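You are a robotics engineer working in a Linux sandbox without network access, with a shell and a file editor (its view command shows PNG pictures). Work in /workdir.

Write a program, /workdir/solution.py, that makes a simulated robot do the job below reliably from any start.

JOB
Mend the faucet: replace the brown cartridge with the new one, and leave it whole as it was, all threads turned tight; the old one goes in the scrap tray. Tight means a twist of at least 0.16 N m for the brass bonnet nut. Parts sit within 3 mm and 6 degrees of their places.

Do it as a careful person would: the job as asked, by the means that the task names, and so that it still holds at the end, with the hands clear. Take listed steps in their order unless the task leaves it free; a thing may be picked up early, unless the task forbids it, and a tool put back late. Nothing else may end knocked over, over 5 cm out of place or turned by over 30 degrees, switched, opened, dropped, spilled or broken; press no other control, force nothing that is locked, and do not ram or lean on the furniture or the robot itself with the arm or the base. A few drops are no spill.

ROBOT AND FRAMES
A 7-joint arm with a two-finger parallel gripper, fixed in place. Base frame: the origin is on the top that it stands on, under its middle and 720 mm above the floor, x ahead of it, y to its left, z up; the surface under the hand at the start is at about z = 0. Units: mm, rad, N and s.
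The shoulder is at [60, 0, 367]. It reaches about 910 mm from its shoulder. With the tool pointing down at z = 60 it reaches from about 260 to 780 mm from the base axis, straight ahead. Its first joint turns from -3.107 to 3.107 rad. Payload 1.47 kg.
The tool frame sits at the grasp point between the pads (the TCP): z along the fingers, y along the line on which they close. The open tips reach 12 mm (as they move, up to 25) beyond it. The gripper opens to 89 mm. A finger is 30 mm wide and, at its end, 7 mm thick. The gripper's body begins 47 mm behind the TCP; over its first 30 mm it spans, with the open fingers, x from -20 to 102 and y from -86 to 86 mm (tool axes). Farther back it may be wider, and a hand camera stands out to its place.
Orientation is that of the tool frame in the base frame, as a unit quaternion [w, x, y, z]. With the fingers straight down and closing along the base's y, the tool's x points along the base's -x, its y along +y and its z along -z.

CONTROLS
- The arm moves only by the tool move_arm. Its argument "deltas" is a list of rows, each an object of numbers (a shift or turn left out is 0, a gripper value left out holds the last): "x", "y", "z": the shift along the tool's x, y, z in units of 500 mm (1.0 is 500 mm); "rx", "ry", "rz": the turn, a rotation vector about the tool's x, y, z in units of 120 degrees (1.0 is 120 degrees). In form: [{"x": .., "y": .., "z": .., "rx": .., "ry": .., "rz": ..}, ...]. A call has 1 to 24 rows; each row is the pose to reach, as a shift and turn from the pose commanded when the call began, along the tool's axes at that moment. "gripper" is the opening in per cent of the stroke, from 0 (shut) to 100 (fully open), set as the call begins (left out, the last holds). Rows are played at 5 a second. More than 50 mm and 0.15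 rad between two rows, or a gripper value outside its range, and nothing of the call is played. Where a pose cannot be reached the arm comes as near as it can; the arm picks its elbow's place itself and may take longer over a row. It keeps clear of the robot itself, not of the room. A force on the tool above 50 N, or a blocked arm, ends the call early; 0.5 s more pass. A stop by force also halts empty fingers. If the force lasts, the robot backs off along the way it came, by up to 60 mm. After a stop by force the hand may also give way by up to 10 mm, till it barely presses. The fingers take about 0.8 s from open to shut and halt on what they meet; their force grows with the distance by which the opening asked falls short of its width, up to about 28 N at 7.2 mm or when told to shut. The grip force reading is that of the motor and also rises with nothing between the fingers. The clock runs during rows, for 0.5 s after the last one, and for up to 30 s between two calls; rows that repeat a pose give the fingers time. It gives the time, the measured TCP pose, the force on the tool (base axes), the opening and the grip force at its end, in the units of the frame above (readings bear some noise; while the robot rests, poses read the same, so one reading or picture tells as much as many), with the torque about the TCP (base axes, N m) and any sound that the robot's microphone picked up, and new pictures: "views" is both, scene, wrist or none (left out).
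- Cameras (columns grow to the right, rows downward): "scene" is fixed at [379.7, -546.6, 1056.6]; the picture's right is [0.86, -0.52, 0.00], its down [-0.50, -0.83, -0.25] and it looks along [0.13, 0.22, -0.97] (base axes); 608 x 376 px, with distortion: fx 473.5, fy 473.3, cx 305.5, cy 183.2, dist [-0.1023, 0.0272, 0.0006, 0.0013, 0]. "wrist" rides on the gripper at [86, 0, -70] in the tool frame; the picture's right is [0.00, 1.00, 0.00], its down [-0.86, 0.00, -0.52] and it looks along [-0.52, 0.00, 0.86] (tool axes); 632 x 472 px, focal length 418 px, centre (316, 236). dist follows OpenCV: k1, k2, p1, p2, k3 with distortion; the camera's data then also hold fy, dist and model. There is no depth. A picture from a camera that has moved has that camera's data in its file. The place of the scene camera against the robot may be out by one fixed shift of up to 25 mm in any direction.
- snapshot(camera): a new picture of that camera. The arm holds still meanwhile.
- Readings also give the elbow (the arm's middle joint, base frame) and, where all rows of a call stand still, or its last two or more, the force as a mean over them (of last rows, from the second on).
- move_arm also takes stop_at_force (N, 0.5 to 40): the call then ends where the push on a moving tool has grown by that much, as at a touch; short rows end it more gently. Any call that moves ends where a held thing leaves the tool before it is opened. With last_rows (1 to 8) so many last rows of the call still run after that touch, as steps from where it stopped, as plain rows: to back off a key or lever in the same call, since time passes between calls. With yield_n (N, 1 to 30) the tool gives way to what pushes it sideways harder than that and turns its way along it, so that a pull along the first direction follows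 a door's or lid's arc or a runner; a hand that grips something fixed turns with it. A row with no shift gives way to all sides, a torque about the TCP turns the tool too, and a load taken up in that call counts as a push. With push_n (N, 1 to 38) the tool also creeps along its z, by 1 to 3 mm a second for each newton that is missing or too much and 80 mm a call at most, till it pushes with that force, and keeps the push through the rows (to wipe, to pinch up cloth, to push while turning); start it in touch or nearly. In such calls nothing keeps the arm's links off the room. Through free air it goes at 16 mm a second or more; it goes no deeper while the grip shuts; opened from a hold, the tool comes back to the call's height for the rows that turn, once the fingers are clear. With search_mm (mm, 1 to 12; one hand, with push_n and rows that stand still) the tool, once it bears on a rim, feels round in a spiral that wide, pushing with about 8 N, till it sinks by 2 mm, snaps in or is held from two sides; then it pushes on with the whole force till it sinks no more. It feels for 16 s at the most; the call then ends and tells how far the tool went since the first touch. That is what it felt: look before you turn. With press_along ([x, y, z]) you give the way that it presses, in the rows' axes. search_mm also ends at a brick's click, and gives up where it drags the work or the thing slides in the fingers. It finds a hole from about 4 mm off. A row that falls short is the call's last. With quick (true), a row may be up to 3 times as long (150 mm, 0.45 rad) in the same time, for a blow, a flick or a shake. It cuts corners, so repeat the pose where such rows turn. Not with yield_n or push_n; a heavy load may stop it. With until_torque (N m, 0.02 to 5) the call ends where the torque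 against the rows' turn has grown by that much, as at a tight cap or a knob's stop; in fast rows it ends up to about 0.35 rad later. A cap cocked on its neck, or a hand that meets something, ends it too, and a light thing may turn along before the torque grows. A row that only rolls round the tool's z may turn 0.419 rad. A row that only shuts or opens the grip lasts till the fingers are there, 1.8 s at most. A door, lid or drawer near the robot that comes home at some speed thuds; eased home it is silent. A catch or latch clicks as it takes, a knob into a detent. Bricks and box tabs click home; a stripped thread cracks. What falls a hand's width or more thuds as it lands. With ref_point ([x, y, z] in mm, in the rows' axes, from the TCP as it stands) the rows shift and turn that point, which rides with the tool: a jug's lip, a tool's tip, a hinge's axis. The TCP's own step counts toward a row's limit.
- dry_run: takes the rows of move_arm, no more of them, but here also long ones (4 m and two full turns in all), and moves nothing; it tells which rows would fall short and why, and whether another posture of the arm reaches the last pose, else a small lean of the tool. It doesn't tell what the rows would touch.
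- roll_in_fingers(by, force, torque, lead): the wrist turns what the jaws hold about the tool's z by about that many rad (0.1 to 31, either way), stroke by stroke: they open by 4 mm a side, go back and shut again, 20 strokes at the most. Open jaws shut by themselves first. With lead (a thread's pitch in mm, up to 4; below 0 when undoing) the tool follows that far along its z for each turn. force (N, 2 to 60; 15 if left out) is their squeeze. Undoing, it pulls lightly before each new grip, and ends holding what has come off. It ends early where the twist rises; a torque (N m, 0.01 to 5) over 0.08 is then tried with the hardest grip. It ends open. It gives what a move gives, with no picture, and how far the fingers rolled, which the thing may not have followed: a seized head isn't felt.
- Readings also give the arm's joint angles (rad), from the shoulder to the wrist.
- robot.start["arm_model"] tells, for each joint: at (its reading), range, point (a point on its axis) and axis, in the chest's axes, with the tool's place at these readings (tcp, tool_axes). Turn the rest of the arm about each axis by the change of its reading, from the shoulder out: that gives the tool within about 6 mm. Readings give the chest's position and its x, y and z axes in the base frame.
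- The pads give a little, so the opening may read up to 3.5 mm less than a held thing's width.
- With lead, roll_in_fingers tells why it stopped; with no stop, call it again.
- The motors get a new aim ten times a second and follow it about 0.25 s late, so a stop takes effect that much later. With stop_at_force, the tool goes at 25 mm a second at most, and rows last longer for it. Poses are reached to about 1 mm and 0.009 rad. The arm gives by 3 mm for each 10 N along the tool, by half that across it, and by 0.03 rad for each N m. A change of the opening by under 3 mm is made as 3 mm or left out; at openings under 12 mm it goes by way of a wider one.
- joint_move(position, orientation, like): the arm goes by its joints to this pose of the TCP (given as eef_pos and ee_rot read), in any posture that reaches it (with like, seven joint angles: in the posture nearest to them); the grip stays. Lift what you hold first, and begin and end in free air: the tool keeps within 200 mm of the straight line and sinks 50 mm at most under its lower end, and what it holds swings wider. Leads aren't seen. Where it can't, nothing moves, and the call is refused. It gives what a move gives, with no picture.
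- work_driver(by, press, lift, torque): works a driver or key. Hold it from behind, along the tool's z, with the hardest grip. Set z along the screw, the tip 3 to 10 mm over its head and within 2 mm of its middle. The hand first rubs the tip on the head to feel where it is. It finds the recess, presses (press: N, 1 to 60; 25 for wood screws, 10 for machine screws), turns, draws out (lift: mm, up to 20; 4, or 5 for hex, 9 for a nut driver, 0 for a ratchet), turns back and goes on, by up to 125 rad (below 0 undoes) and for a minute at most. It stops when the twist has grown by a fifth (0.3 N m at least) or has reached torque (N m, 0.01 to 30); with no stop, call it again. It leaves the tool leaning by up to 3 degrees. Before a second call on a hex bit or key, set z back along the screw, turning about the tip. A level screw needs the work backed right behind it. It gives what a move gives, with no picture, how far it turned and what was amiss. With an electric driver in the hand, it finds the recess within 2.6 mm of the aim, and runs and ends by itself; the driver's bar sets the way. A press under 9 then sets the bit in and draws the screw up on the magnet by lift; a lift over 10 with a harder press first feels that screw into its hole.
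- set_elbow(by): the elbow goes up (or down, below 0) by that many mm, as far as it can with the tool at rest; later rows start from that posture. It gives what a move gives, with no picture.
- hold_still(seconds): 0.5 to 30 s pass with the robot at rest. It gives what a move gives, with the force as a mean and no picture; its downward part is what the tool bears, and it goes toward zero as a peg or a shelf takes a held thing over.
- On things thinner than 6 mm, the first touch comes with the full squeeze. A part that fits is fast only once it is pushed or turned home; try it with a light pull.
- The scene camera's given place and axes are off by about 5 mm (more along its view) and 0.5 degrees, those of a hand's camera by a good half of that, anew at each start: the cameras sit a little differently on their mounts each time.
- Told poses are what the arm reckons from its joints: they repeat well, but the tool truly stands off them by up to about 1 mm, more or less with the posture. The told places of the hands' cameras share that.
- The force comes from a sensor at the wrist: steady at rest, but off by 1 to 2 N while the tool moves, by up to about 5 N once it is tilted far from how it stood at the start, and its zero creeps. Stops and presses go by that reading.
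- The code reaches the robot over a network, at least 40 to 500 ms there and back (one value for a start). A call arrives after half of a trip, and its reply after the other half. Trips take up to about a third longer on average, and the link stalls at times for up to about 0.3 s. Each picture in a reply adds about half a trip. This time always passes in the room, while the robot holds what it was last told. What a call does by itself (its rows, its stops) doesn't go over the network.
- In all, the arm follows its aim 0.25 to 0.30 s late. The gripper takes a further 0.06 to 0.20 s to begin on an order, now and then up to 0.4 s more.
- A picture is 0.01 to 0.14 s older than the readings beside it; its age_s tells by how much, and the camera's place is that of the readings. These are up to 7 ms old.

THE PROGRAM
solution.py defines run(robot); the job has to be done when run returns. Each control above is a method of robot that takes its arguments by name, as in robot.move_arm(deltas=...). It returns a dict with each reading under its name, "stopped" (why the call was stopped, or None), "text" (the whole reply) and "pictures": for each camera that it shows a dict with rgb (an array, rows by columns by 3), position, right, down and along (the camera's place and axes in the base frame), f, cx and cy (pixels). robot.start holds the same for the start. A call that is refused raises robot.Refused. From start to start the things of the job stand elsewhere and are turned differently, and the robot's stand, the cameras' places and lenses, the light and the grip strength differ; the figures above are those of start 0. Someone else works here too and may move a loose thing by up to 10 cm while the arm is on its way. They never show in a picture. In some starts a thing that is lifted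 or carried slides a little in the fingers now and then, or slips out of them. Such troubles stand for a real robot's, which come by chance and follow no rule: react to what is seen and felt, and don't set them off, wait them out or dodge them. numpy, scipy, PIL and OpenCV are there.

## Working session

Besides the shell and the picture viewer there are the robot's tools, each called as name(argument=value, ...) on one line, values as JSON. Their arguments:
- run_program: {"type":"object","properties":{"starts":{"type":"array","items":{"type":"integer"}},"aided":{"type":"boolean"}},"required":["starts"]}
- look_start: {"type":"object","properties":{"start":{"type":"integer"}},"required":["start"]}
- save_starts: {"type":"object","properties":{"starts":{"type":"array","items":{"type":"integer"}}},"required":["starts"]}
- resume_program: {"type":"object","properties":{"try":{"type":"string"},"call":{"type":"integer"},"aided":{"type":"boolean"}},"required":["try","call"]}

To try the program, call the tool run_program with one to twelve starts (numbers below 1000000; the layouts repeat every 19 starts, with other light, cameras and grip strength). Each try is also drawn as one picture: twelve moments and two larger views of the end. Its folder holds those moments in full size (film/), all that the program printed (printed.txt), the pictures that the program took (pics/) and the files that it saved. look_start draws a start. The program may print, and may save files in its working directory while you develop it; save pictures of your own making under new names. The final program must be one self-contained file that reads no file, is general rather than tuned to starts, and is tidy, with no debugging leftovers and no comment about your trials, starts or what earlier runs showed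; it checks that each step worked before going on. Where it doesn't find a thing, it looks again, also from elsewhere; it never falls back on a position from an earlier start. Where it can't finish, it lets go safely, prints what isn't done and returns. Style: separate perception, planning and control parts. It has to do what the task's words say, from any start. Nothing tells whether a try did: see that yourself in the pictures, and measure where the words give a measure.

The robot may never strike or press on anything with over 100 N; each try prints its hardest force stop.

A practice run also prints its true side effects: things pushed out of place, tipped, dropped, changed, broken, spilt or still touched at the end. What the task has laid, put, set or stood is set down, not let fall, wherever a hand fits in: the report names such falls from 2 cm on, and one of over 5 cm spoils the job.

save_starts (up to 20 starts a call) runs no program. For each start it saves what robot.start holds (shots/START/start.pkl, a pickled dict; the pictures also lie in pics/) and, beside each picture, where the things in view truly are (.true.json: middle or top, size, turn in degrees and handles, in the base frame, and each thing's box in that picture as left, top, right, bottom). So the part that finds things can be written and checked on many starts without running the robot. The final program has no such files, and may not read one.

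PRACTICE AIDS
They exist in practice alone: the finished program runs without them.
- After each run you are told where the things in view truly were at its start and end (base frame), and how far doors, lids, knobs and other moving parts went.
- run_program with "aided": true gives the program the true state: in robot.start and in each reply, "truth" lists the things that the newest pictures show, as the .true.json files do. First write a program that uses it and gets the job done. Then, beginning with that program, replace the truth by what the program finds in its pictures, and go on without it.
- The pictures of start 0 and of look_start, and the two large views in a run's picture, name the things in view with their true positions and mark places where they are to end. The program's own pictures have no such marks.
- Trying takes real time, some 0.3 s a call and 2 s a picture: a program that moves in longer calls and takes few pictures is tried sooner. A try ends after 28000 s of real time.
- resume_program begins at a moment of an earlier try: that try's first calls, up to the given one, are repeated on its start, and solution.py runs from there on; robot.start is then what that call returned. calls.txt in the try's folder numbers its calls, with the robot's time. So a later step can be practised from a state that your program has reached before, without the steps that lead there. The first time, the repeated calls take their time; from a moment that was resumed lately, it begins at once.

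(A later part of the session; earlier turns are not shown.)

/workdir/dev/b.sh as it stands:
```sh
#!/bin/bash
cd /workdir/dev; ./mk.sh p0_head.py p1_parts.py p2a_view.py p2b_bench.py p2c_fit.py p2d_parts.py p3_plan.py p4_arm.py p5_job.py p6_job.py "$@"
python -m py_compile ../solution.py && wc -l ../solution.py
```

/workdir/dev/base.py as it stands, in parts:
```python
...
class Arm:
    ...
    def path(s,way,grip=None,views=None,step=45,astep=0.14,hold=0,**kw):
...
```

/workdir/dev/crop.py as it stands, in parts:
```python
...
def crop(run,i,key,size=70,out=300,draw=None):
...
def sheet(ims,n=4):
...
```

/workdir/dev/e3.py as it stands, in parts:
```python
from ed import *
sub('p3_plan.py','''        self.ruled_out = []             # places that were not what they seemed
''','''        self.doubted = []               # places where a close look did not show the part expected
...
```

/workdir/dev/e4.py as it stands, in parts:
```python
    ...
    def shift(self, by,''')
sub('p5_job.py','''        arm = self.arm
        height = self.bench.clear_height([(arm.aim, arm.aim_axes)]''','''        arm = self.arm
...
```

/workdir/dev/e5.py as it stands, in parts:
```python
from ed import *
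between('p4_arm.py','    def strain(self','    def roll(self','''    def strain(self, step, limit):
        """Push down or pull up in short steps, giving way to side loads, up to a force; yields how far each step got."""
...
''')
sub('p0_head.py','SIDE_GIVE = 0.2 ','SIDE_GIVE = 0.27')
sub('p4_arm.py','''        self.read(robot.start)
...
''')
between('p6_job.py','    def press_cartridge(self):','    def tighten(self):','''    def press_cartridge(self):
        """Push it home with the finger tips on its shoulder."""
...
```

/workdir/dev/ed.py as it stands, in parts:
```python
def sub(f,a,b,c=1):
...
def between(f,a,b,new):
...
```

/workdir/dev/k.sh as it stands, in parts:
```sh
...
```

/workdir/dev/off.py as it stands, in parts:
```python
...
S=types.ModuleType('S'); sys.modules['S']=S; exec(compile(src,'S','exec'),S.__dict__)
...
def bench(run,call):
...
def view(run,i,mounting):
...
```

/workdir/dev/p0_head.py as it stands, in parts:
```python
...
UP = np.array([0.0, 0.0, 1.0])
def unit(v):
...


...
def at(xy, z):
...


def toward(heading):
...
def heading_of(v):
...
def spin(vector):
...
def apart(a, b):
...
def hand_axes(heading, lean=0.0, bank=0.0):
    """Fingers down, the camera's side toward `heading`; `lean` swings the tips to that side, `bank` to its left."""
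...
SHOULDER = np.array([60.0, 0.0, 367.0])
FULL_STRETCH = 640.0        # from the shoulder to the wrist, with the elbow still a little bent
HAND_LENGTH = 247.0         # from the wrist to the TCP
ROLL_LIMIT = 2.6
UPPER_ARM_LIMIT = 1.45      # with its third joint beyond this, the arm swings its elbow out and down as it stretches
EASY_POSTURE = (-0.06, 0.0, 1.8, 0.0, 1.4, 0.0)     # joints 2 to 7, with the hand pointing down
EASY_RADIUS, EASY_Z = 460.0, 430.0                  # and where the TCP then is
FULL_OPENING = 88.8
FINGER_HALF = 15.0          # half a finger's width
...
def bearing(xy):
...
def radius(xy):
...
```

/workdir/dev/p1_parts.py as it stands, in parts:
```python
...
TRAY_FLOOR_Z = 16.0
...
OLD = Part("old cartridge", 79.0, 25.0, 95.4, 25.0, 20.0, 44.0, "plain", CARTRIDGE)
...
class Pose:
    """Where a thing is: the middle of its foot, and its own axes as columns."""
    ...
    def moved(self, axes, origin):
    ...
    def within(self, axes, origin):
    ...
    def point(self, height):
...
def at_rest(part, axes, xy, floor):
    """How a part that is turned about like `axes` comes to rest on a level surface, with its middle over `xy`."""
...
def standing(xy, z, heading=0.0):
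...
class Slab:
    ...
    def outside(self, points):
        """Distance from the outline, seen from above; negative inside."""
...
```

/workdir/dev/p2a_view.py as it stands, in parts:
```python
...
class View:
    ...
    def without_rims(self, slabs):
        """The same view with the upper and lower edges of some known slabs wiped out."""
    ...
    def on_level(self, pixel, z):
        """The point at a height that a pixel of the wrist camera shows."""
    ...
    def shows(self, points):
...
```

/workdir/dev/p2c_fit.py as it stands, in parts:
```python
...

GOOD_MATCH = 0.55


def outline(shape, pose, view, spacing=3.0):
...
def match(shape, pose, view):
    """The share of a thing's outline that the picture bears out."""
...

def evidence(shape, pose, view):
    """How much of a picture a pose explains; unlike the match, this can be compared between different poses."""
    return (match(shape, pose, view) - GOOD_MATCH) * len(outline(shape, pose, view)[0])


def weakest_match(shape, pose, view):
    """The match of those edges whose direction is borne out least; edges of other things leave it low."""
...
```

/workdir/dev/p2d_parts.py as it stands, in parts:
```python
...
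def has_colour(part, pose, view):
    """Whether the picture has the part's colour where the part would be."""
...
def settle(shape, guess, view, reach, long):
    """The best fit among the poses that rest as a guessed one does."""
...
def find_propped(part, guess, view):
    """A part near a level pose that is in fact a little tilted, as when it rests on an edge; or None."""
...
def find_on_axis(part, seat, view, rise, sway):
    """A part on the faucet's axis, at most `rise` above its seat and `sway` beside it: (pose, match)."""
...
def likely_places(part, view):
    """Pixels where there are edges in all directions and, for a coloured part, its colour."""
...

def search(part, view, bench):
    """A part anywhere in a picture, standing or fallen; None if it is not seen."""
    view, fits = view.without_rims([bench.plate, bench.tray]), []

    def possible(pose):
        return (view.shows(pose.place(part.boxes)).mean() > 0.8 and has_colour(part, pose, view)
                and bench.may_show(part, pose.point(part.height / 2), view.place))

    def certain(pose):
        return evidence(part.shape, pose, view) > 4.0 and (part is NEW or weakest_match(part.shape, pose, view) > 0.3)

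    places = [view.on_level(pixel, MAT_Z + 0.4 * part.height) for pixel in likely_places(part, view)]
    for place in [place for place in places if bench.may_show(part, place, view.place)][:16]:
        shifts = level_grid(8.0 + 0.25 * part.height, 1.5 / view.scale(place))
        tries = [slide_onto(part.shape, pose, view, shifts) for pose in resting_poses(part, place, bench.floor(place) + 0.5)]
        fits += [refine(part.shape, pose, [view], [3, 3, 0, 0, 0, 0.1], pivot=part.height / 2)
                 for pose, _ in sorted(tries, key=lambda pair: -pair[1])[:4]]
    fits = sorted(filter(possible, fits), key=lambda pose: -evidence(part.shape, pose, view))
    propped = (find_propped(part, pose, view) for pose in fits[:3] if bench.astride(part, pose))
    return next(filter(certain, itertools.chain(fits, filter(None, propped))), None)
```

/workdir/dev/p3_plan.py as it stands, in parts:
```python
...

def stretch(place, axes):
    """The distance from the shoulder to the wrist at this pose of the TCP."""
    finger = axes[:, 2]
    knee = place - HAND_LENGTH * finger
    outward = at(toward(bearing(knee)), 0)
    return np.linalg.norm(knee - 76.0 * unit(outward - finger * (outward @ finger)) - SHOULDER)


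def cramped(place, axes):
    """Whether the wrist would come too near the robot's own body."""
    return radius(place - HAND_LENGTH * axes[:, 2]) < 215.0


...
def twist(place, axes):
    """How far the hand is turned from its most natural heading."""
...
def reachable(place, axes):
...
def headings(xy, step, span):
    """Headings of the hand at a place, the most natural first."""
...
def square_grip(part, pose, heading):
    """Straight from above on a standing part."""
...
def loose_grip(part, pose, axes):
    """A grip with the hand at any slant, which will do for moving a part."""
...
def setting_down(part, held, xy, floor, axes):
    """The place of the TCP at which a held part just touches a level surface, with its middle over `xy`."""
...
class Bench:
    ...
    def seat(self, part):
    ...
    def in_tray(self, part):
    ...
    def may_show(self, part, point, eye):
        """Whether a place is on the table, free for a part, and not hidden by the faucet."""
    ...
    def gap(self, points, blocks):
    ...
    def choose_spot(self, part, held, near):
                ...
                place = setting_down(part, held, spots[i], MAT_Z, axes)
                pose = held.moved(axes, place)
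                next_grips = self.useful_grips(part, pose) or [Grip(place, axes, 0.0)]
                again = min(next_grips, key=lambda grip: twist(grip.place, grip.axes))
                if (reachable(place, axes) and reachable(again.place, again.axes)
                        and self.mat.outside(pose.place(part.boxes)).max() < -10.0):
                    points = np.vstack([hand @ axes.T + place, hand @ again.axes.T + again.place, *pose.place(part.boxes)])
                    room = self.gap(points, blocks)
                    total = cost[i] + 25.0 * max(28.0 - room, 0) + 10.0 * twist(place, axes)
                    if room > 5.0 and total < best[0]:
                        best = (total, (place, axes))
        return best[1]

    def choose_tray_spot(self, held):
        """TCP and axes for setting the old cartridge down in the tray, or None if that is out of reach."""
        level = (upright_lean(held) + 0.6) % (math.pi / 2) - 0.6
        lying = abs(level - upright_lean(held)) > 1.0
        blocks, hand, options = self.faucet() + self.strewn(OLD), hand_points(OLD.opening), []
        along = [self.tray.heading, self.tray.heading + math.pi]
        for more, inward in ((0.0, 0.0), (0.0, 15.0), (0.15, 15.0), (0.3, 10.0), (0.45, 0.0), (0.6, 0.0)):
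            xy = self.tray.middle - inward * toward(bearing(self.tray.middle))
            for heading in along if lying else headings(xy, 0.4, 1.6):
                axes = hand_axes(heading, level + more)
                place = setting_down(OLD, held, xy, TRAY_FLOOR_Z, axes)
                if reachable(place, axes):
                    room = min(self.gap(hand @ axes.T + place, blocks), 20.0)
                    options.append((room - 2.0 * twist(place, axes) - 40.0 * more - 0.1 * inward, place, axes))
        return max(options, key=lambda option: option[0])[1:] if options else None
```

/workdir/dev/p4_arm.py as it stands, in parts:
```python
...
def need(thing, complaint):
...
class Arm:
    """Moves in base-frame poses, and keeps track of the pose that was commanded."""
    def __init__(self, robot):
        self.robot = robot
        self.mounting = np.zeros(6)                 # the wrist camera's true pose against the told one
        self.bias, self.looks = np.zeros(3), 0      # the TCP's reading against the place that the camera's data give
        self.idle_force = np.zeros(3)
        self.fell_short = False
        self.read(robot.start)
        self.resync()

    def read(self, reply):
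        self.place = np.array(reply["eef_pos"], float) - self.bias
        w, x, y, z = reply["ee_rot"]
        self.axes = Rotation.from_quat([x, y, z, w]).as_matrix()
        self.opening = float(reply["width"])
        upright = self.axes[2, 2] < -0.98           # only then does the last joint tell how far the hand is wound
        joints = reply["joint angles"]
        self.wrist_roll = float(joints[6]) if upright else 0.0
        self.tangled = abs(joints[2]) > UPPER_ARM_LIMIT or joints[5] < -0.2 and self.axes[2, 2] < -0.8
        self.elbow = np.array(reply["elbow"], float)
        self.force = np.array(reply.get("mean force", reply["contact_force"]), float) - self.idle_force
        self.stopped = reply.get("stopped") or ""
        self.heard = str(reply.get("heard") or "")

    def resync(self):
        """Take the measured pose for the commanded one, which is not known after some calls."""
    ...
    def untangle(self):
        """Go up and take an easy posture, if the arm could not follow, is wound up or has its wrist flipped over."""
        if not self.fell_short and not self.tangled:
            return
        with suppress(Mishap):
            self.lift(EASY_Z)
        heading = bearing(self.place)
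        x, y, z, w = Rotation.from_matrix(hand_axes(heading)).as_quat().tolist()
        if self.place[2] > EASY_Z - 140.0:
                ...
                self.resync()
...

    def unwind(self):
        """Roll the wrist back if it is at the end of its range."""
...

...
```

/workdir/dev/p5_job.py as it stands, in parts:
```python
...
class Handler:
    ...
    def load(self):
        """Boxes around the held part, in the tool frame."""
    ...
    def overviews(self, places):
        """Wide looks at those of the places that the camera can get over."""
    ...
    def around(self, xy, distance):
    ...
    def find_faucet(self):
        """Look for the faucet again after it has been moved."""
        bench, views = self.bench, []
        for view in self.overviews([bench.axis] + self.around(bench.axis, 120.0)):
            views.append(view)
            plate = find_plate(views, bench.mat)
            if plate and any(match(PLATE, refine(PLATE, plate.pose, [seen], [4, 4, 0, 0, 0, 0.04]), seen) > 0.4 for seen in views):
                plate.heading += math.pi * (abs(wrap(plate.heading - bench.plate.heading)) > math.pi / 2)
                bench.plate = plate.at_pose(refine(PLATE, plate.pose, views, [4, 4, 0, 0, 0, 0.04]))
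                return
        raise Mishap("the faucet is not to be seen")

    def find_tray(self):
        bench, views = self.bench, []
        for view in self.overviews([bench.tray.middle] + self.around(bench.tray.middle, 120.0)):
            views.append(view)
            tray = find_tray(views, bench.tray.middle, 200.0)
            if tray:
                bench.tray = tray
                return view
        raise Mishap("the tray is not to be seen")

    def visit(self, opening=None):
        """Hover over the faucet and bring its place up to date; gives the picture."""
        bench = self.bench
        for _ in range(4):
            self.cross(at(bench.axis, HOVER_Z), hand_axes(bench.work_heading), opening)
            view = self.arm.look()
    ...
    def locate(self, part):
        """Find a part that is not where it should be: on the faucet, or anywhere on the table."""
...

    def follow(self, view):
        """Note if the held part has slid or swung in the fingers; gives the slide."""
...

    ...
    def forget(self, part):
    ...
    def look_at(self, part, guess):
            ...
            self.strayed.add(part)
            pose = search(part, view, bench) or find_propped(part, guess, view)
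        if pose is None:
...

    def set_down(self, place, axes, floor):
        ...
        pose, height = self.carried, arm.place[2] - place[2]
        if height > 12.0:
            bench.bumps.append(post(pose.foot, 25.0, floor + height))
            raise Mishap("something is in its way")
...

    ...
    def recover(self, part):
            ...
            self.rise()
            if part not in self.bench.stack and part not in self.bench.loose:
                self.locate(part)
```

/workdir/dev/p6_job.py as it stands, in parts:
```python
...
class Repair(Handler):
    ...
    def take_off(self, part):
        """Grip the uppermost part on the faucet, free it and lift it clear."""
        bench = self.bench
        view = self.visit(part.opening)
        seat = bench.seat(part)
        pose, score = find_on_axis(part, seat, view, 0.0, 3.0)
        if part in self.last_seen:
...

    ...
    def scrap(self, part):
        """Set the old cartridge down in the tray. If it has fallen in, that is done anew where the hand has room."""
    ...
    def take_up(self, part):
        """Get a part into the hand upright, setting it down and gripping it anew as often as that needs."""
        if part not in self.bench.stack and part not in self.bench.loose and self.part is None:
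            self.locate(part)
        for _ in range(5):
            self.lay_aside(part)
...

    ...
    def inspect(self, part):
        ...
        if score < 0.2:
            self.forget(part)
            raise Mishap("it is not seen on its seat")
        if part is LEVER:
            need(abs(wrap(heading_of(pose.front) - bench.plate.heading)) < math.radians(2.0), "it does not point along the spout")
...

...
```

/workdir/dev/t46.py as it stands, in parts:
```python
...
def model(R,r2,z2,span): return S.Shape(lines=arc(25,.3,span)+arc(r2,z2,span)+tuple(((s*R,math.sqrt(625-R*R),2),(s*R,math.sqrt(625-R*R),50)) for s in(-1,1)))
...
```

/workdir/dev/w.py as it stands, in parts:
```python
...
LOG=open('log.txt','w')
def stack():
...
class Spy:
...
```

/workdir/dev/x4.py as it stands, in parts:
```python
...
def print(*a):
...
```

```bash
cd /workdir/dev; cat fk.py; cat jq.py; python - <<'E'
import pickle,glob
d=pickle.load(open(sorted(glob.glob('/workdir/shots/*/start.pkl'))[0],'rb'))
import pprint; pprint.pprint(d['arm_model'],width=160); print(d['joint angles'], d['chest position'], d['chest axes'])
E
```

```text
import pickle,numpy as np,re,glob,math
from scipy.spatial.transform import Rotation as R
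np.set_printoptions(precision=2,suppress=True,linewidth=200)
M=pickle.load(open('/workdir/shots/1/start.pkl','rb'))['arm_model']
def fk(q):
    P=np.array(M['point']+[M['tcp']],float); A=np.array(M['axis'],float)
    for i in range(7):
        r=R.from_rotvec(A[i]*(q[i]-M['at'][i])).as_matrix()
        P[i+1:]=(P[i+1:]-P[i])@r.T+P[i]; A[i+1:]=A[i+1:]@r.T
    return P+[0,0,367]
def swivel(q):
    P=fk(q); s,e,w=P[1],P[3],P[4]; d=(w-s)/np.linalg.norm(w-s); o=(e-s)-d*((e-s)@d); up=np.array([0,0,1.])-d*d[2]; up/=np.linalg.norm(up)
    return math.atan2(o@np.cross(up,d),o@up)
if __name__=='__main__':
  for run in ('013_start1','013_start3','013_start5','013_start18'):
    last=None; out=[]
    for l in open(f'/workdir/runs/{run}/log.txt'):
        m=re.search(r'^\d+ (.*?) (move_arm|roll).* q\[(.*?)\]',l)
        if m and m.group(1)!=last and m.group(1).split(' ')[0] in('survey','calib','put','grip'):
            last=m.group(1); q=eval(m.group(3)); out.append(f"{last[:9]} {swivel(q):.1f}/{fk(q)[3][2]:.0f}")
    print(run,' | '.join(out))
import sys,re,math
for run in sys.argv[1:]:
    last=None; print('==',run); n=0
    for l in open(f'/workdir/runs/{run}/log.txt'):
        m=re.search(r'^(\d+) (.*?) (move|set_|roll|join|hold)\d.* p\[([^\]]*)\].* E(\d+) J\[([^\]]*)\](.*)',l)
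        if not m: continue
        p=[float(x) for x in m[4].split(',')]; J=[float(x) for x in m[6].split(',')]
        if last is None or abs(J[2]-last)>0.5 or m[3]=='join' or 'leant' in l or 'at its end' in l:
            n+=1
            if n<45: print(m[1],m[2][-38:],m[3],'r',round(math.hypot(p[0]-60,p[1])),'b',round(math.atan2(p[1],p[0]-60),2),'z',round(p[2]),'E',m[5],J,'LEANT' if 'leant' in l else '','END' if 'at its end' in l else '')
            last=J[2]
{'at': [-1.57656, -0.05917, 0.02618, 1.80467, 0.00105, 1.39609, 1.59052],
 'axis': [[0.0, 0.0, 1.0],
          [1.0, -0.0058, 0.0],
          [0.0003, 0.0592, 0.9982],
          [0.9998, 0.0204, -0.0015],
          [0.0198, -0.9846, -0.1738],
          [0.9998, 0.0202, -0.0006],
          [-0.0006, 0.0, -1.0]],
 'point': [[60.0, 0.0, 0.0], [60.0, 0.0, 0.0], [60.1, 17.3, 292.5], [61.2, -35.1, 295.6], [68.3, -385.7, 312.4], [68.3, -385.7, 312.4], [69.8, -461.7, 215.4]],
 'range': [[-3.05433, 3.05433], [-2.02458, 2.05949], [-3.05433, 3.05433], [-0.05236, 3.15905], [-3.05433, 3.05433], [-1.65806, 3.10669], [-3.05433, 3.05433]],
 'slides': [False, False, False, False, False, False, False],
 'tcp': [69.7, -461.7, 65.6],
 'tool_axes': [[-1.0, -0.0004, 0.0006], [-0.0004, 1.0, 0.0], [-0.0006, 0.0, -1.0]]}
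[-1.576, -0.059, 0.026, 1.805, 0.002, 1.396, 1.59] [0.1, 0.1, 367.0] [[1.0, 0.0, 0.0], [0.0, 1.0, 0.0], [0.0, 0.0, 1.0]]
```

```bash
cd /workdir/dev; ./b.sh >/dev/null; cat off.py; ./k.sh 034_start4 0 2000 brown 170 | grep -n "###\|MISHAP\|T " | head -30; grep -n "search(old" ../runs/034_start4/log.txt | head -3; awk '/snapshot shot/{s=$NF} /search\(old/{printf s" "}' ../runs/034_start4/log.txt
```

```text
"""offline helpers: S = module of the built solution without spy"""
import subprocess,pickle,cv2,numpy as np,math,types,sys
src=''.join(open(f'/workdir/dev/{f}.py').read() for f in 'p0_head p1_parts p2a_view p2b_bench p2c_fit p2d_parts p3_plan p4_arm p5_job p6_job'.split())
S=types.ModuleType('S'); sys.modules['S']=S; exec(compile(src,'S','exec'),S.__dict__)
np.set_printoptions(precision=2,suppress=True,linewidth=200)
P={p.name:p for p in(S.LEVER,S.DOME,S.RING,S.NUT,S.WASHER,S.OLD,S.NEW)}
def bench(run,call):
    d=pickle.load(open(f'/workdir/runs/{run}/states.pkl','rb'))[call][2]
    b=S.Bench(*(S.Slab(**d['slabs'][k]) for k in('mat','plate','tray'))); b.stack=[P[n] for n in d['stack']]; b.loose={P[n]:S.Pose(**v) for n,v in d['loose'].items()}
    b.axis_on_plate,b.stem_on_plate,b.facing=d['axis_on_plate'],S.Pose(**d['stem']),d['facing']; return b,d
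_c={}
def shots(run):
    if run not in _c: _c[run]=pickle.load(open(f'/workdir/runs/{run}/shots.pkl','rb'))
    return _c[run]
def view(run,i,mounting):
    s=shots(run)[i]; pic=dict(s['pictures']['wrist']); pic['rgb']=cv2.imdecode(pic['rgb'],1)
    told=S.View(pic); axes=told.axes@S.CAMERA_AXES.T; place=told.place-axes@S.CAMERA_PLACE
    return S.View(pic,(place,axes,float(s['width'])),mounting)
5:37 T brown [369, -305, 135] y-38.0 t0
12:67 s23 ### SLIP limit ring limit ring/lay_aside.park.cross.go at [524.3, -340.3, 217.9] -> [([496, -336, 16], 0)]
13:67 s23 !!! MISHAP ('the held thing left the tool (test)',)
17:93 s28 ### SLIP bonnet nut bonnet nut/lay_aside.park.cross.go at [249.9, -340.1, 226.7] -> [([232, -388, 31], 180)]
18:93 s28 !!! MISHAP ('the held thing left the tool (test)',)
22:118 s33 ### SLIP washer washer/lay_aside.park.cross.go at [584.6, -309.4, 130.5] -> [([585, -308, 15], 0)]
23:118 s33 !!! MISHAP ('the held thing left the tool (test)',)
25:139 T brown [369, -306, 164] y-38.0 t0
28:144 T brown [521, -303, 25] y-6.0 t90
29:144 s38 ### SLIP old cartridge old cartridge/scrap.cross.go at [729.1, -351.1, 172.4] -> [([521, -303, 25], 90)]
30:144 s38 !!! MISHAP ('the held thing left the tool (test)',)
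63:179 s52 !!! MISHAP ('it is not to be seen',)
94:216 s66 !!! MISHAP ('it is not to be seen',)
120:250 s80 !!! MISHAP ('it is not to be seen',)
145:282 s94 !!! MISHAP ('it is not to be seen',)
158:306 T brown [520, -303, 25] y-6.0 t90
160:307 s104 !!! MISHAP ('the tray is out of reach',)
162:308 s104 !!! MISHAP ('the tray is out of reach',)
164:309 s104 !!! MISHAP ('the tray is out of reach',)
166:310 s104 !!! MISHAP ('the tray is out of reach',)
168:311 s104 !!! MISHAP ('the tray is out of reach',)
170:312 s104 !!! MISHAP ('the tray is out of reach',)
172:313 s104 !!! MISHAP ('the tray is out of reach',)
173:313 s104 !!! MISHAP ('no try worked',)
174:313 s104 ### FAILED scrap old cartridge
176:316 T brown [584, -220, 118] y88.0 t90
178:321 T brown [584, -221, 25] y90.0 t90
249:     > search(old cartridge) = None [5.9s]
261:     > search(old cartridge) = None [4.5s]
268:     > search(old cartridge) = None [5.5s]
39 41 42 43 44 45 46 47 48 49 50 51 52 53 55 56 57 58 59 60 61 62 63 64 65 66 67 69 70 71 72 73 74 75 76 77 78 79 80 81 83 84 85 86 87 88 89 90 91 92 93 94 95 97 98 99 100 101 102 
```

```bash
cd /workdir/dev; cat > t52.py <<'E'
from crop import *
run='034_start4'
st=pickle.load(open(f'/workdir/runs/{run}/states.pkl','rb')); call=[c for c in st if st[c][0]=='scrap'][0]
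b,d=bench(run,call); b.stack=[]; part=S.OLD
print({p.name:(q.foot,q.quarters) for p,q in b.loose.items()})
c=np.array([521,-303,25.]); ims=[]
for i in [39,41,42,43,44,45,46,47,102]:
    v=view(run,i,d['mounting']).without_rims([b.plate,b.tray])
    if not v.shows(c): print(i,'not shown'); continue
    places=[v.on_level(p,S.MAT_Z+.4*part.height) for p in S.likely_places(part,v)]
    near=[(k,round(S.apart(p,c)),b.may_show(part,p,v.place)) for k,p in enumerate(places) if S.apart(p,c)<70]
    best=None
    for h in (-6,84,174,264):
        g=S.at_rest(part,S.spin(math.radians(h)*S.UP)@S.spin([0,math.pi/2,0]),c,12.5)
        p=S.settle(part.shape,g,v,12,True); e=S.evidence(part.shape,p,v)
        if best is None or e>best[0]: best=(e,p)
    e,p=best
    print(i,near,'ev %.1f m %.2f wk %.2f'%(e,S.match(part.shape,p,v),S.weakest_match(part.shape,p,v)),S.has_colour(part,p,v),b.may_show(part,p.point(39),v.place),p.point(39.5))
    ims.append(crop(run,i,'old',draw=(part.shape,p)))
sheet(ims)
E
python t52.py
```

```text
{'new cartridge': (array([ 744.83, -180.86,   12.5 ]), 0), 'lever': (array([ 462.95, -206.4 ,   11.84]), 0), 'dome': (array([ 207.66, -251.48,   12.01]), 0), 'limit ring': (array([ 494.07, -335.97,   12.5 ]), 0), 'bonnet nut': (array([ 230.68, -387.86,   49.5 ]), 2), 'washer': (array([ 582.1 , -308.02,   12.5 ]), 0)}
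39 [(0, 34, True), (1, 8, True), (8, 33, True)] ev 6.3 m 0.61 wk 0.49 True True [ 518.26 -304.79   25.  ]
41 not shown
42 not shown
43 not shown
44 [(0, 38, False), (2, 6, True), (4, 64, False), (5, 38, False), (6, 27, True)] ev -3.8 m 0.53 wk 0.45 True True [ 517.75 -304.29   25.  ]
45 [(2, 9, True), (9, 20, True), (12, 32, True), (28, 42, True)] ev 6.2 m 0.61 wk 0.52 True True [ 518.45 -304.69   25.  ]
46 not shown
47 [(0, 39, False), (2, 3, True), (3, 59, False), (7, 39, False), (8, 30, True), (111, 45, True)] ev -0.2 m 0.55 wk 0.49 True True [ 518.29 -303.9    25.  ]
102 [(0, 26, True), (2, 35, True), (7, 38, True), (8, 9, True), (62, 37, True)] ev 9.7 m 0.62 wk 0.46 True True [ 518.32 -304.87   25.  ]
```

View /tmp/m.png

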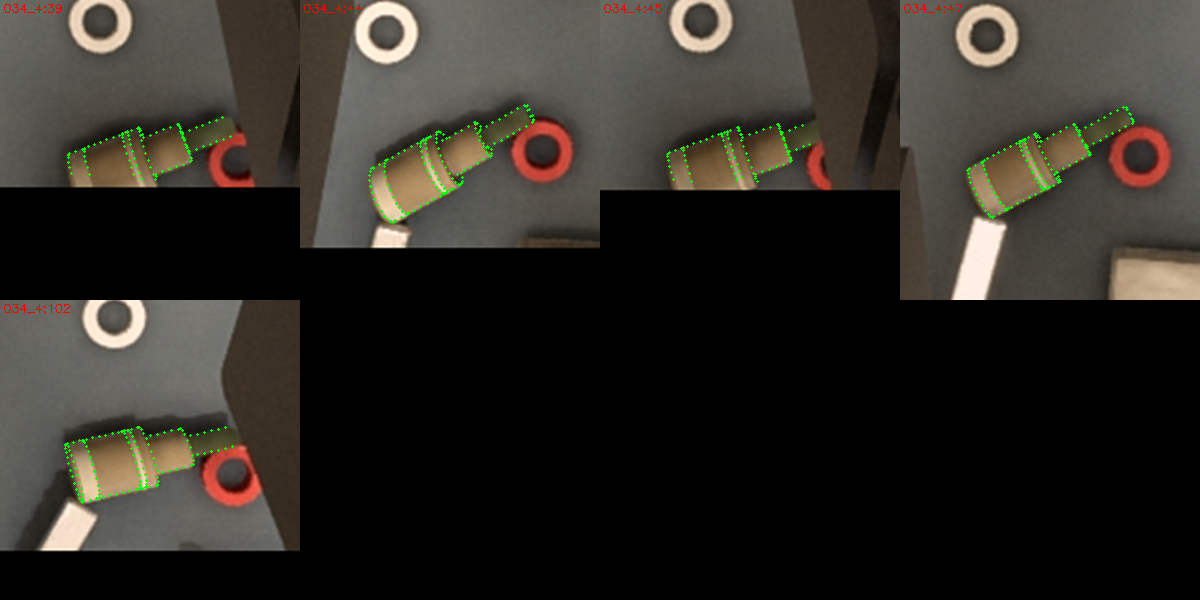

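```bash
cd /workdir/dev; cat t44.py; cat ed.py; ls ../runs | grep -E "^0(2[5-9]|3)" | tr '\n' ' '
```

```text
from crop import *
import multiprocessing as mp,glob,re
N2K={'lever':'lever','dome':'dome','limit ring':'ring','bonnet nut':'nut','washer':'washer','old cartridge':'old','new cartridge':'new'}
def job(a):
    run,i,name,call=a; part=P[name]; st=pickle.load(open(f'/workdir/runs/{run}/states.pkl','rb')); b,d=bench(run,max(c for c in st if c<=call))
    b.stack=[p for p in b.stack if p is not part]; b.loose.pop(part,None); v=view(run,i,mounting(run)); t=true(run,i,N2K[name]); c=np.array(t['centre'],float)
    vis=bool(v.shows(c)) and c[2]>-5 and b.may_show(part,c,v.place)
    p=S.search(part,v,b)
    if p is None: return (name,'miss' if vis else 'none',run,i,t['tilt'])
    mid=p.point(part.height/2)+(29.5*p.front if part is S.LEVER else 0)
    ok=S.apart(mid,c)<12 and p.quarters==round(t['tilt']/90)
    return (name,'hit' if ok else 'false',run,i,t['tilt'],p.quarters,round(S.evidence(part.shape,p,v),1),round(S.apart(mid,c)))
if __name__=='__main__':
    J=[]
    for run in sys.argv[1:]:
        cnt={}
        for i,s in enumerate(shots(run)):
            if s['tag'].endswith('locate.overviews'):
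                n=s['tag'].split('/')[0]; cnt[n]=cnt.get(n,0)+1
                if cnt[n]<=22: J.append((run,i,n,s['call']))
    R=mp.Pool(mp.cpu_count()).map(job,J,1); pickle.dump(R,open('/tmp/R.pkl','wb'))
    for n in N2K:
        r=[x for x in R if x[0]==n]
        print(n,'none',sum(x[1]=='none' for x in r),'hits',sorted(x[6] for x in r if x[1]=='hit'))
        print('   miss',[f'{x[2][:3]}_{x[2][9:]}:{x[3]}/{x[4]}' for x in r if x[1]=='miss']); print('   false',[f'{x[2][:3]}_{x[2][9:]}:{x[3]}/{x[4]}q{x[5]} e{x[6]} d{x[7]}' for x in r if x[1]=='false'])
def sub(f,a,b,c=1):
    s=open(f).read(); assert s.count(a)>=1,(f,a); open(f,'w').write(s.replace(a,b,c))
def between(f,a,b,new):
    s=open(f).read(); i=s.index(a); j=s.index(b,i) if b else len(s); open(f,'w').write(s[:i]+new+s[j:])
025_start16 026_start16 027_start1 027_start17 027_start18 027_start2 028_start0 028_start5 029_start0 030_start1 030_start16 030_start17 030_start18 031_start3 031_start6 031_start9 032_start10 032_start13 032_start4 032_start7 033_start13 033_start4 034_start13 034_start4 034_start6 034_start9 035_start6 
```

```bash
cd /workdir/dev; cat > /tmp/e.py <<'E'
from ed import *
sub('p2c_fit.py','GOOD_MATCH = 0.55\n','GOOD_MATCH = 0.55\nFAINT_MATCH = 0.48\n')
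sub('p2c_fit.py','def evidence(shape, pose, view):','def evidence(shape, pose, view, expected=GOOD_MATCH):')
sub('p2c_fit.py','(match(shape, pose, view) - GOOD_MATCH) * len','(match(shape, pose, view) - expected) * len')
sub('p2d_parts.py','def search(part, view, bench):','def search(part, view, bench, expected=GOOD_MATCH):')
sub('p2d_parts.py','return evidence(part.shape, pose, view) > 4.0 and','return evidence(part.shape, pose, view, expected) > 4.0 and')
sub('p2d_parts.py','key=lambda pose: -evidence(part.shape, pose, view))\n    propped','key=lambda pose: -evidence(part.shape, pose, view, expected))\n    propped')
E
PYTHONPATH=. python /tmp/e.py; sed -e 's/S.search(part,v,b)/S.search(part,v,b,S.FAINT_MATCH)/; s/round(S.evidence(part.shape,p,v),1)/(round(S.match(part.shape,p,v),2),round(float(S.weakest_match(part.shape,p,v)),2))/; s/<=22/<=14/' t44.py > t53.py; time python t53.py 034_start4 034_start13 034_start9 033_start4 032_start7 032_start10 2>&1 | cut -c1-900
```

```text
lever none 12 hits [(0.8, 0.65), (0.84, 0.62), (0.85, 0.65), (0.86, 0.76)]
   miss ['034_9:14/26', '034_9:16/26', '034_9:17/26', '034_9:18/26', '034_9:19/26', '034_9:20/26', '034_9:21/26', '032_7:13/17', '032_7:15/17', '032_7:16/17', '032_7:17/17', '032_7:18/17', '032_7:19/17', '032_7:20/17']
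   false []
dome none 1 hits [(0.6, 0.34), (0.83, 0.74), (0.83, 0.82), (0.84, 0.84), (0.86, 0.77), (0.91, 0.83), (0.93, 0.92)]
   miss []
   false []
limit ring none 2 hits [(0.98, 0.98), (0.98, 0.98), (0.98, 0.98), (0.98, 0.98), (0.98, 0.98), (0.99, 0.99), (0.99, 0.99)]
   miss []
   false []
bonnet nut none 2 hits [(0.69, 0.64), (0.7, 0.67), (0.91, 0.89), (0.98, 0.97), (0.99, 0.98)]
   miss []
   false []
washer none 2 hits [(0.97, 0.97), (0.98, 0.97), (0.98, 0.98), (0.98, 0.98), (0.98, 0.98)]
   miss []
   false ['033_4:35/180q0 e(0.98, 0.98) d2']
old cartridge none 20 hits [(0.53, 0.45), (0.54, 0.46), (0.55, 0.49), (0.57, 0.48), (0.67, 0.59), (0.76, 0.76), (0.78, 0.77), (0.81, 0.8), (0.82, 0.81)]
   miss ['034_4:39/90', '034_4:45/90', '034_4:50/90', '034_4:53/90']
   false []
new cartridge none 7 hits [(0.53, 0.47), (0.72, 0.71), (0.74, 0.71), (0.74, 0.71), (0.76, 0.73), (0.79, 0.73), (0.84, 0.83), (0.85, 0.83), (0.85, 0.83)]
   miss []
   false ['033_4:51/107q0 e(0.55, 0.43) d17']
real	3m53.673s
user	7m32.859s
sys	0m5.567s
```

```bash
cd /workdir/dev; cat > /tmp/e.py <<'E'
from ed import *
# robot's dimensions
sub('p0_head.py','HAND_LENGTH = 247.0         # from the wrist to the TCP\n','''UPPER_ARM, FOREARM = 297.7, 351.2
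FOREARM_KINK = 0.2225       # between the forearm's line and the axis about which it rolls
HAND_LENGTH = 247.0         # from the wrist to the TCP
''')
sub('p0_head.py','''EASY_POSTURE = (-0.06, 0.0, 1.8, 0.0, 1.4, 0.0)     # joints 2 to 7, with the hand pointing down
EASY_RADIUS, EASY_Z = 460.0, 430.0                  # and where the TCP then is
''','''EASY_POSTURE = (-0.06, 0.0, 1.8, 0.0, 1.4, 0.0)     # joints 2 to 7, with the hand pointing down
EASY_Z = 430.0                                      # and the TCP's height then
''')
between('p3_plan.py','def stretch(place, axes):','def cramped(','''def wrist_place(place, axes):
    """Where the wrist is at this pose of the TCP, counted from the shoulder."""
    finger = axes[:, 2]
    knee = place - HAND_LENGTH * finger
    outward = at(toward(bearing(knee)), 0)
    return knee - 76.0 * unit(outward - finger * (outward @ finger)) - SHOULDER


def stretch(place, axes):
    return np.linalg.norm(wrist_place(place, axes))


def wrist_bend(place, axes):
    """About how far the wrist is bent at a reachable pose; below 0 it flips over."""
    wrist, span = wrist_place(place, axes), stretch(place, axes)
    pitch = math.asin(wrist[2] / span) - math.acos((FOREARM ** 2 + span ** 2 - UPPER_ARM ** 2) / (2 * FOREARM * span)) - FOREARM_KINK
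    outward, aside, upward = axes[:, 2] @ spin(heading_of(wrist) * UP)
    return outward * math.sin(pitch) - upward * math.cos(pitch) + 0.5 * abs(aside)


def tool_pose(model, joints):
    """The tool's pose at some joint angles, by the arm's model, in the chest's frame."""
    pose = Pose(np.array(model["tcp"], float), np.transpose(model["tool_axes"]))
    for point, axis, change in list(zip(model["point"], model["axis"], joints - model["at"]))[::-1]:
        turn = spin(change * np.array(axis))
        pose = pose.moved(turn, point - turn @ point)
    return pose


''')
sub('p3_plan.py','''                    total = cost[i] + 25.0 * max(28.0 - room, 0) + 10.0 * twist(place, axes)
''','''                    bend = min(wrist_bend(place, axes), wrist_bend(again.place, again.axes))
                    total = cost[i] + 25.0 * max(28.0 - room, 0) + 10.0 * twist(place, axes) + 800.0 * max(0.22 - bend, 0)
''')
between('p3_plan.py','        along = [self.tray.heading, self.tray.heading + math.pi]',None,'''        for more, inward in ((0.0, 0.0), (0.0, 15.0), (0.15, 15.0), (0.3, 10.0), (0.45, 0.0), (0.6, 0.0)):
            xy = self.tray.middle - inward * toward(bearing(self.tray.middle))
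            along = [self.tray.heading + end + turn for end in (0.0, math.pi) for turn in (0.0, -0.4, 0.4, -0.8, 0.8)]
            for heading in along if lying else headings(xy, 0.4, 1.6):
                axes = hand_axes(heading, level + more)
                place = setting_down(OLD, held, xy, TRAY_FLOOR_Z, axes)
                inside = -self.tray.outside(held.moved(axes, place).place(OLD.boxes)).max()
                if reachable(place, axes) and inside > 4.0:
                    room = min(self.gap(hand @ axes.T + place, blocks), 20.0) + min(inside, 14.0)
                    options.append((room - 2.0 * twist(place, axes) - 40.0 * more - 0.1 * inward, place, axes))
        return max(options, key=lambda option: option[0])[1:] if options else None
''')
# arm
sub('p4_arm.py','''        joints = reply["joint angles"]
        self.wrist_roll = float(joints[6]) if upright else 0.0
        self.tangled = abs(joints[2]) > UPPER_ARM_LIMIT or joints[5] < -0.2 and self.axes[2, 2] < -0.8
''','''        self.joints = np.array(reply["joint angles"], float)
        self.wrist_roll = self.joints[6] if upright else 0.0
        self.tangled = abs(self.joints[2]) > UPPER_ARM_LIMIT or self.joints[5] < -0.2 and self.axes[2, 2] < -0.8
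''')
between('p4_arm.py','        heading = bearing(self.place)\n        x, y, z, w','    def unwind(','''        self.fell_short = False
        if self.place[2] < EASY_Z - 140.0:
            return
        easy = np.array([bearing(self.place), *EASY_POSTURE])
        with suppress(self.robot.Refused):
            for joints in np.linspace(self.joints, easy, 2 + int(np.abs(easy - self.joints).max() / 0.8))[1:]:
                pose = tool_pose(self.robot.start["arm_model"], joints)
                x, y, z, w = Rotation.from_matrix(pose.axes).as_quat().tolist()
                self.read(self.robot.joint_move(position=(pose.foot + SHOULDER[2] * UP).tolist(), orientation=[w, x, y, z],
                                                like=joints.tolist()))
                self.resync()

''')
# job
between('p5_job.py','''        bench = self.bench
        self.strayed.add(part)
        near =''','    def follow(','''        bench, views = self.bench, []
        self.strayed.add(part)
        near = self.last_seen.get(part, bench.mat.middle)
        stations = [bench.mat.place([x, y]) for x in (50.0, -50.0) for y in (-280.0, -95.0, 95.0, 280.0)]
        places = [near] + self.around(near, 110.0) + sorted(stations, key=lambda station: apart(station, near))
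        for view in self.overviews(places):
            views.append(view)
            pose = search(part, view, bench)
            if pose or len(views) == 1 and find_on_axis(part, bench.seat(part), self.visit(), 45.0, 4.0)[1] > 0.45:
                break
        else:
            pose = next(filter(None, (search(part, view, bench, FAINT_MATCH) for view in views)), None)
            if pose is None:
                bench.doubted = []
                need(apart(near, bench.axis) < 60.0, "it is not to be seen")
        if pose:
            bench.loose[part] = pose
        else:
            bench.stack.append(part)

    def keep_track(self, part):
        if part is not self.part and part not in self.bench.stack and part not in self.bench.loose:
            self.locate(part)

''')
sub('p5_job.py','pose = search(part, view, bench) or find_propped(part, guess, view)','pose = search(part, view, bench) or find_propped(part, guess, view) or search(part, view, bench, FAINT_MATCH)')
sub('p5_job.py','        if height > 12.0:\n','        if height > 12.0 + 12.0 * min(len(bench.bumps), 2):\n')
sub('p5_job.py','''            if part not in self.bench.stack and part not in self.bench.loose:
                self.locate(part)''','''            self.keep_track(part)''')
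sub('p6_job.py','''        if part not in self.bench.stack and part not in self.bench.loose and self.part is None:
            self.locate(part)
        for _ in range(5):''','''        self.keep_track(part)
        for _ in range(5):''')
sub('p6_job.py','''        bench = self.bench
        if bench.in_tray(part):
            grip''','''        bench = self.bench
        self.keep_track(part)
        if bench.in_tray(part):
            grip''')
sub('p6_job.py','''            self.forget(part)
            self.locate(part)
        self.scrap(part)''','''            self.forget(part)
        self.scrap(part)''')
E
PYTHONPATH=. python /tmp/e.py; cat > t54.py <<'E'
from off import *
import re,glob
M=pickle.load(open('/workdir/shots/1/start.pkl','rb'))['arm_model']
for run in ('034_start6','034_start4','034_start9'):
  out=[]; err=[]
  for l in open(f'/workdir/runs/{run}/log.txt'):
    m=re.search(r'^(\d+) .* p\[([^\]]*)\].* q7 (\S+) .* J\[([^\]]*)\]',l)
    if not m: continue
    p=np.array(eval(m[2])); q=np.array([*eval(m[4]),float(m[3])]); T=S.tool_pose(M,q)
    err.append(np.linalg.norm(T.foot+[0,0,367]-p))
    if abs(q[2])<0.5 and S.reachable(p,T.axes): out.append((S.wrist_bend(p,T.axes),q[5],q[4]))
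    if (abs(q[2])>1.45 or q[5]<-.2) and p[2]>290:
        easy=np.array([S.bearing(p),*S.EASY_POSTURE]); W=np.array([S.tool_pose(M,j).foot+[0,0,367] for j in np.linspace(q,easy,12)])
        if int(m[1])<100: print(run,m[1],'z',W[:,2].min().round(),W[:,2].max().round(),'r',max(S.radius(w) for w in W).__round__(),min(S.radius(w) for w in W).__round__(),'db',round(max(abs(S.bearing(w)-S.bearing(p)) for w in W),2))
  out=np.array(out); print(run,'fk',max(err),'bend vs q6',np.abs(out[:,0]-np.sin(out[:,1])).max(),out[np.argsort(out[:,1])[:3]].tolist())
# tray spots for lying / standing holds on all layouts
seen=set()
for d in sorted(glob.glob('/workdir/runs/0[23]*/states.pkl'))[::-1]:
    run=d.split('/')[-2]; k=int(run.split('start')[1])
    if k in seen: continue
    st=pickle.load(open(d,'rb'))
    try: b,_=bench(run,max(st))
    except Exception: continue
    seen.add(k); b.loose={}; b.stack=[]; res=[]
    for pose,ax in [(S.standing((500,0),12),S.hand_axes(0))]+[(S.at_rest(S.OLD,S.spin([0,s*math.pi/2,0]),(500,0),12),S.hand_axes(0,l)) for s in (1,-1) for l in (0,.5,-.6)]:
        g=S.loose_grip(S.OLD,pose,ax) if pose.quarters else S.square_grip(S.OLD,pose,0); held=pose.within(g.axes,g.place); r=b.choose_tray_spot(held)
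        res.append('None' if r is None else '%.0f'%math.degrees(held.moved(r[1],r[0]).tilt))
    print(k,'r%.0f'%S.radius(b.tray.middle),res)
E
python t54.py
```

```text
034_start6 61 z 404.0 435.0 r 654 340 db 0.29
034_start6 62 z 427.0 483.0 r 645 341 db 0.23
034_start6 65 z 431.0 634.0 r 652 416 db 0.2
034_start6 69 z 432.0 635.0 r 652 416 db 0.2
034_start6 72 z 431.0 634.0 r 652 416 db 0.2
034_start6 78 z 431.0 634.0 r 652 416 db 0.2
034_start6 81 z 427.0 698.0 r 645 455 db 0.19
034_start6 85 z 429.0 696.0 r 646 457 db 0.19
034_start6 88 z 427.0 699.0 r 645 455 db 0.19
034_start6 94 z 429.0 696.0 r 646 457 db 0.19
034_start6 95 z 291.0 556.0 r 651 462 db 0.2
034_start6 96 z 291.0 557.0 r 651 462 db 0.2
034_start6 97 z 362.0 594.0 r 655 462 db 0.18
034_start6 98 z 359.0 591.0 r 655 462 db 0.18
034_start6 99 z 359.0 591.0 r 655 462 db 0.18
034_start6 fk 6.6705728696394875 bend vs q6 0.15360549329611795 [[0.34374676165450074, 0.36, 0.2], [0.5138057947691311, 0.53, -0.0], [0.519682609502424, 0.54, 0.02]]
034_start4 fk 8.77985087555773 bend vs q6 0.15945917472364635 [[0.05132050896319006, 0.06, 0.15], [0.05105384045999894, 0.06, 0.15], [0.08358805005000244, 0.09, 0.14]]
034_start9 fk 6.8992958032016976 bend vs q6 0.17197065044150572 [[0.1166276703554252, 0.12, 0.06], [0.11633227462083559, 0.12, 0.06], [0.13715078497556743, 0.13, 0.1]]
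9 r672 ['0', '90', '90', '90', '90', '90', '90']
6 r514 ['0', '90', '90', '90', '90', '90', '90']
4 r766 ['17', '73', '90', '90', '116', '90', '90']
13 r716 ['0', '90', '90', '90', '90', '90', '90']
7 r619 ['0', '90', '90', '90', '90', '90', '107']
10 r613 ['0', '90', '90', '90', '90', '90', '90']
3 r715 ['0', '90', '90', '90', '90', '90', '90']
18 r621 ['0', '90', '90', '90', '90', '90', '90']
17 r679 ['0', '90', '90', '90', '90', '90', '90']
16 r657 ['0', '90', '90', '90', '90', '90', '90']
1 r643 ['0', '90', '90', '90', '90', '90', '90']
5 r729 ['9', '90', '90', '90', '99', '90', '90']
0 r657 ['0', '90', '90', '90', '90', '90', '90']
2 r423 ['0', '90', '90', '90', '90', '90', '90']
15 r736 ['9', '90', '90', '90', '90', '90', '107']
14 r645 ['0', '90', '90', '90', '90', '90', '90']
```

```bash
cd /workdir/dev; python - <<'E'
import pickle
M=pickle.load(open('/workdir/shots/6/start.pkl','rb'))['arm_model'] if __import__('os').path.exists('/workdir/shots/6/start.pkl') else pickle.load(open('/workdir/shots/1/start.pkl','rb'))['arm_model']
open('x6.py','w').write(f'''

def run(robot):
    robot.start.setdefault('arm_model',{M!r})
    spy=Spy(robot); a=Arm(spy); print(a.joints,a.tangled); a.untangle(); print(a.joints,a.place,a.opening,a.tangled); LOG.flush()
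''')
E
./b.sh w.py x6.py
```

```text
2160 ../solution.py
```

resume_program(try="034_start6", call=61)

```text
start 6: the program ran to its end; ended at 110 s after 3 calls; force stops 0; side effects: fa lever is still touched; picture: runs/036_start6/film.png
truly, at the start (base frame, mm): faucet body middle [43.0, -405.0, 62.0], turned -42.0 degrees; new cartridge middle [323.0, -740.0, 52.0], turned 90.0 degrees; chrome faucet lever middle [41.0, -406.0, 169.0], turned -42.0 degrees; chrome dome cover middle [61.0, -385.0, 127.0], turned -42.0 degrees; scrap tray top [209.0, -488.0, 16.0], turned 150.0 degrees
truly, at the end (base frame, mm): faucet body middle [43.0, -405.0, 62.0], turned -42.0 degrees; new cartridge middle [323.0, -740.0, 52.0], turned 90.0 degrees; chrome faucet lever middle [-228.0, -514.0, 414.0], turned -8.0 degrees; chrome dome cover middle [61.0, -385.0, 127.0], turned -42.0 degrees; scrap tray top [209.0, -488.0, 16.0], turned 150.0 degrees
[-0.4   0.66 -2.36  2.21 -2.17 -1.36  1.69] True
[-0.78  0.46 -1.77  2.11 -1.64 -0.65  1.26] [-225.6 -476.9  404.8] 31.7 True
```

```bash
cd /workdir/dev; cut -c1-220 ../runs/036_start6/log.txt; tail -5 ../runs/036_start6/calls.txt; python - <<'E'
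import pickle
M=pickle.load(open('/workdir/shots/1/start.pkl','rb'))['arm_model']
open('x6.py','w').write(f'''

def run(robot):
    M={M!r}
    a=Arm(robot); easy=np.array([bearing(a.place),*EASY_POSTURE])
    for joints in np.linspace(a.joints,easy,9)[1:]:
        pose=tool_pose(M,joints); x,y,z,w=Rotation.from_matrix(pose.axes).as_quat().tolist()
        try:
            r=robot.joint_move(position=(pose.foot+367*UP).tolist(),orientation=[w,x,y,z],like=joints.tolist()); print(joints,'OK',r['joint angles'],r['eef_pos'],r['time'])
        except robot.Refused as e: print(joints,'REFUSED',e)
''')
E
./b.sh w.py x6.py
```

```text
1 / move2  t108.1 p[-76.6, -311.5, 430.1] F[0.3, 0.0, -0.5] w31.7 q7 1.688 q56 [-2.171, -1.36] Z[0.3, 28.4] M[0.02, 0.03, -0.02] E621 J[-0.4, 0.66, -2.36, 2.21, -2.17, -1.36] 
2 / join0  t109.7 p[-225.6, -476.9, 404.8] F[0.7, -0.1, -0.5] w31.7 q7 1.262 q56 [-1.637, -0.648] Z[22.5, 39.9] M[0.04, 0.03, -0.05] E635 J[-0.78, 0.46, -1.77, 2.11, -1.64, -0.65] 
59 101.6 s move_arm
60 103.4 s move_arm
61 107.1 s move_arm
62 108.1 s move_arm
63 109.7 s joint_move
2165 ../solution.py
```

resume_program(try="034_start6", call=61)

```text
start 6: the program ran to its end; ended at 117 s after 8 calls; force stops 0; side effects: fa lever is still touched; picture: runs/037_start6/film.png
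truly, at the start (base frame, mm): faucet body middle [43.0, -405.0, 62.0], turned -42.0 degrees; new cartridge middle [323.0, -740.0, 52.0], turned 90.0 degrees; chrome faucet lever middle [41.0, -406.0, 169.0], turned -42.0 degrees; chrome dome cover middle [61.0, -385.0, 127.0], turned -42.0 degrees; scrap tray top [209.0, -488.0, 16.0], turned 150.0 degrees
truly, at the end (base frame, mm): faucet body middle [43.0, -405.0, 62.0], turned -42.0 degrees; new cartridge middle [323.0, -740.0, 52.0], turned 90.0 degrees; chrome faucet lever middle [-134.0, -453.0, 414.0], turned -18.0 degrees; chrome dome cover middle [61.0, -385.0, 127.0], turned -42.0 degrees; brown cartridge middle [62.0, -384.0, 135.0], turned -42.0 degrees; scrap tray top [209.0, -488.0, 16.0], turned 150.0 degrees
[-0.6   0.57 -2.06  2.16 -1.9  -1.02  1.48] OK [-0.609, 0.572, -2.059, 2.159, -1.897, -1.021, 1.478] [-153.6, -406.3, 408.0] 108.3
[-0.8   0.48 -1.77  2.11 -1.63 -0.67  1.26] OK [-0.789, 0.461, -1.766, 2.108, -1.641, -0.651, 1.269] [-226.1, -477.1, 404.1] 109.5
[-1.    0.39 -1.47  2.06 -1.36 -0.33  1.05] OK [-0.993, 0.351, -1.454, 2.079, -1.304, -0.291, 0.977] [-292.9, -512.3, 411.5] 111.0
[-1.19  0.3  -1.18  2.01 -1.09  0.02  0.84] OK [-1.176, 0.307, -1.199, 2.012, -1.047, 0.014, 0.813] [-342.0, -513.3, 416.5] 112.1
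[-1.39  0.21 -0.89  1.95 -0.81  0.36  0.63] OK [-1.37, 0.211, -0.908, 1.958, -0.808, 0.358, 0.63] [-356.7, -492.6, 412.4] 113.3
[-1.59  0.12 -0.59  1.9  -0.54  0.71  0.42] OK [-1.539, 0.127, -0.642, 1.899, -0.531, 0.71, 0.415] [-324.5, -467.7, 404.8] 114.6
[-1.79  0.03 -0.29  1.85 -0.27  1.05  0.21] OK [-1.499, 0.03, -0.586, 1.855, -0.258, 1.051, 0.202] [-243.2, -446.4, 408.9] 115.8
[-1.98 -0.06  0.    1.8   0.    1.4   0.  ] OK [-1.909, -0.059, -0.068, 1.799, -0.007, 1.401, 0.01] [-124.4, -423.6, 434.8] 117.3
```

```bash
cd /workdir/dev; cat > /tmp/e.py <<'E'
from ed import *
between('p4_arm.py','        with suppress(self.robot.Refused):\n            for joints','    def unwind(','''        for joints in np.linspace(self.joints, easy, 2 + int(np.abs(easy - self.joints).max() / 0.35))[1:]:
            pose = tool_pose(self.robot.start["arm_model"], joints)
            x, y, z, w = Rotation.from_matrix(pose.axes).as_quat().tolist()
            with suppress(self.robot.Refused):
                self.read(self.robot.joint_move(position=(pose.foot + SHOULDER[2] * UP).tolist(), orientation=[w, x, y, z],
                                                like=joints.tolist()))
                self.resync()

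''')
sub('p4_arm.py','"""Go up and take an easy posture, if','"""Go up and take an easy posture by stages, if')
E
PYTHONPATH=. python /tmp/e.py; ./b.sh; python lint.py; ./b.sh w.py
```

```text
2073 ../solution.py
unused top ['run']
Shape unused [] set()
Part unused [] set()
Pose unused [] set()
Slab unused [] set()
View unused [] set()
Sighting unused [] set()
Grip unused [] set()
Bench unused [] set()
Mishap unused [] set()
Arm unused [] set()
Handler unused [] set()
Repair unused [] set()
max line 133 lines 2073
2155 ../solution.py
```

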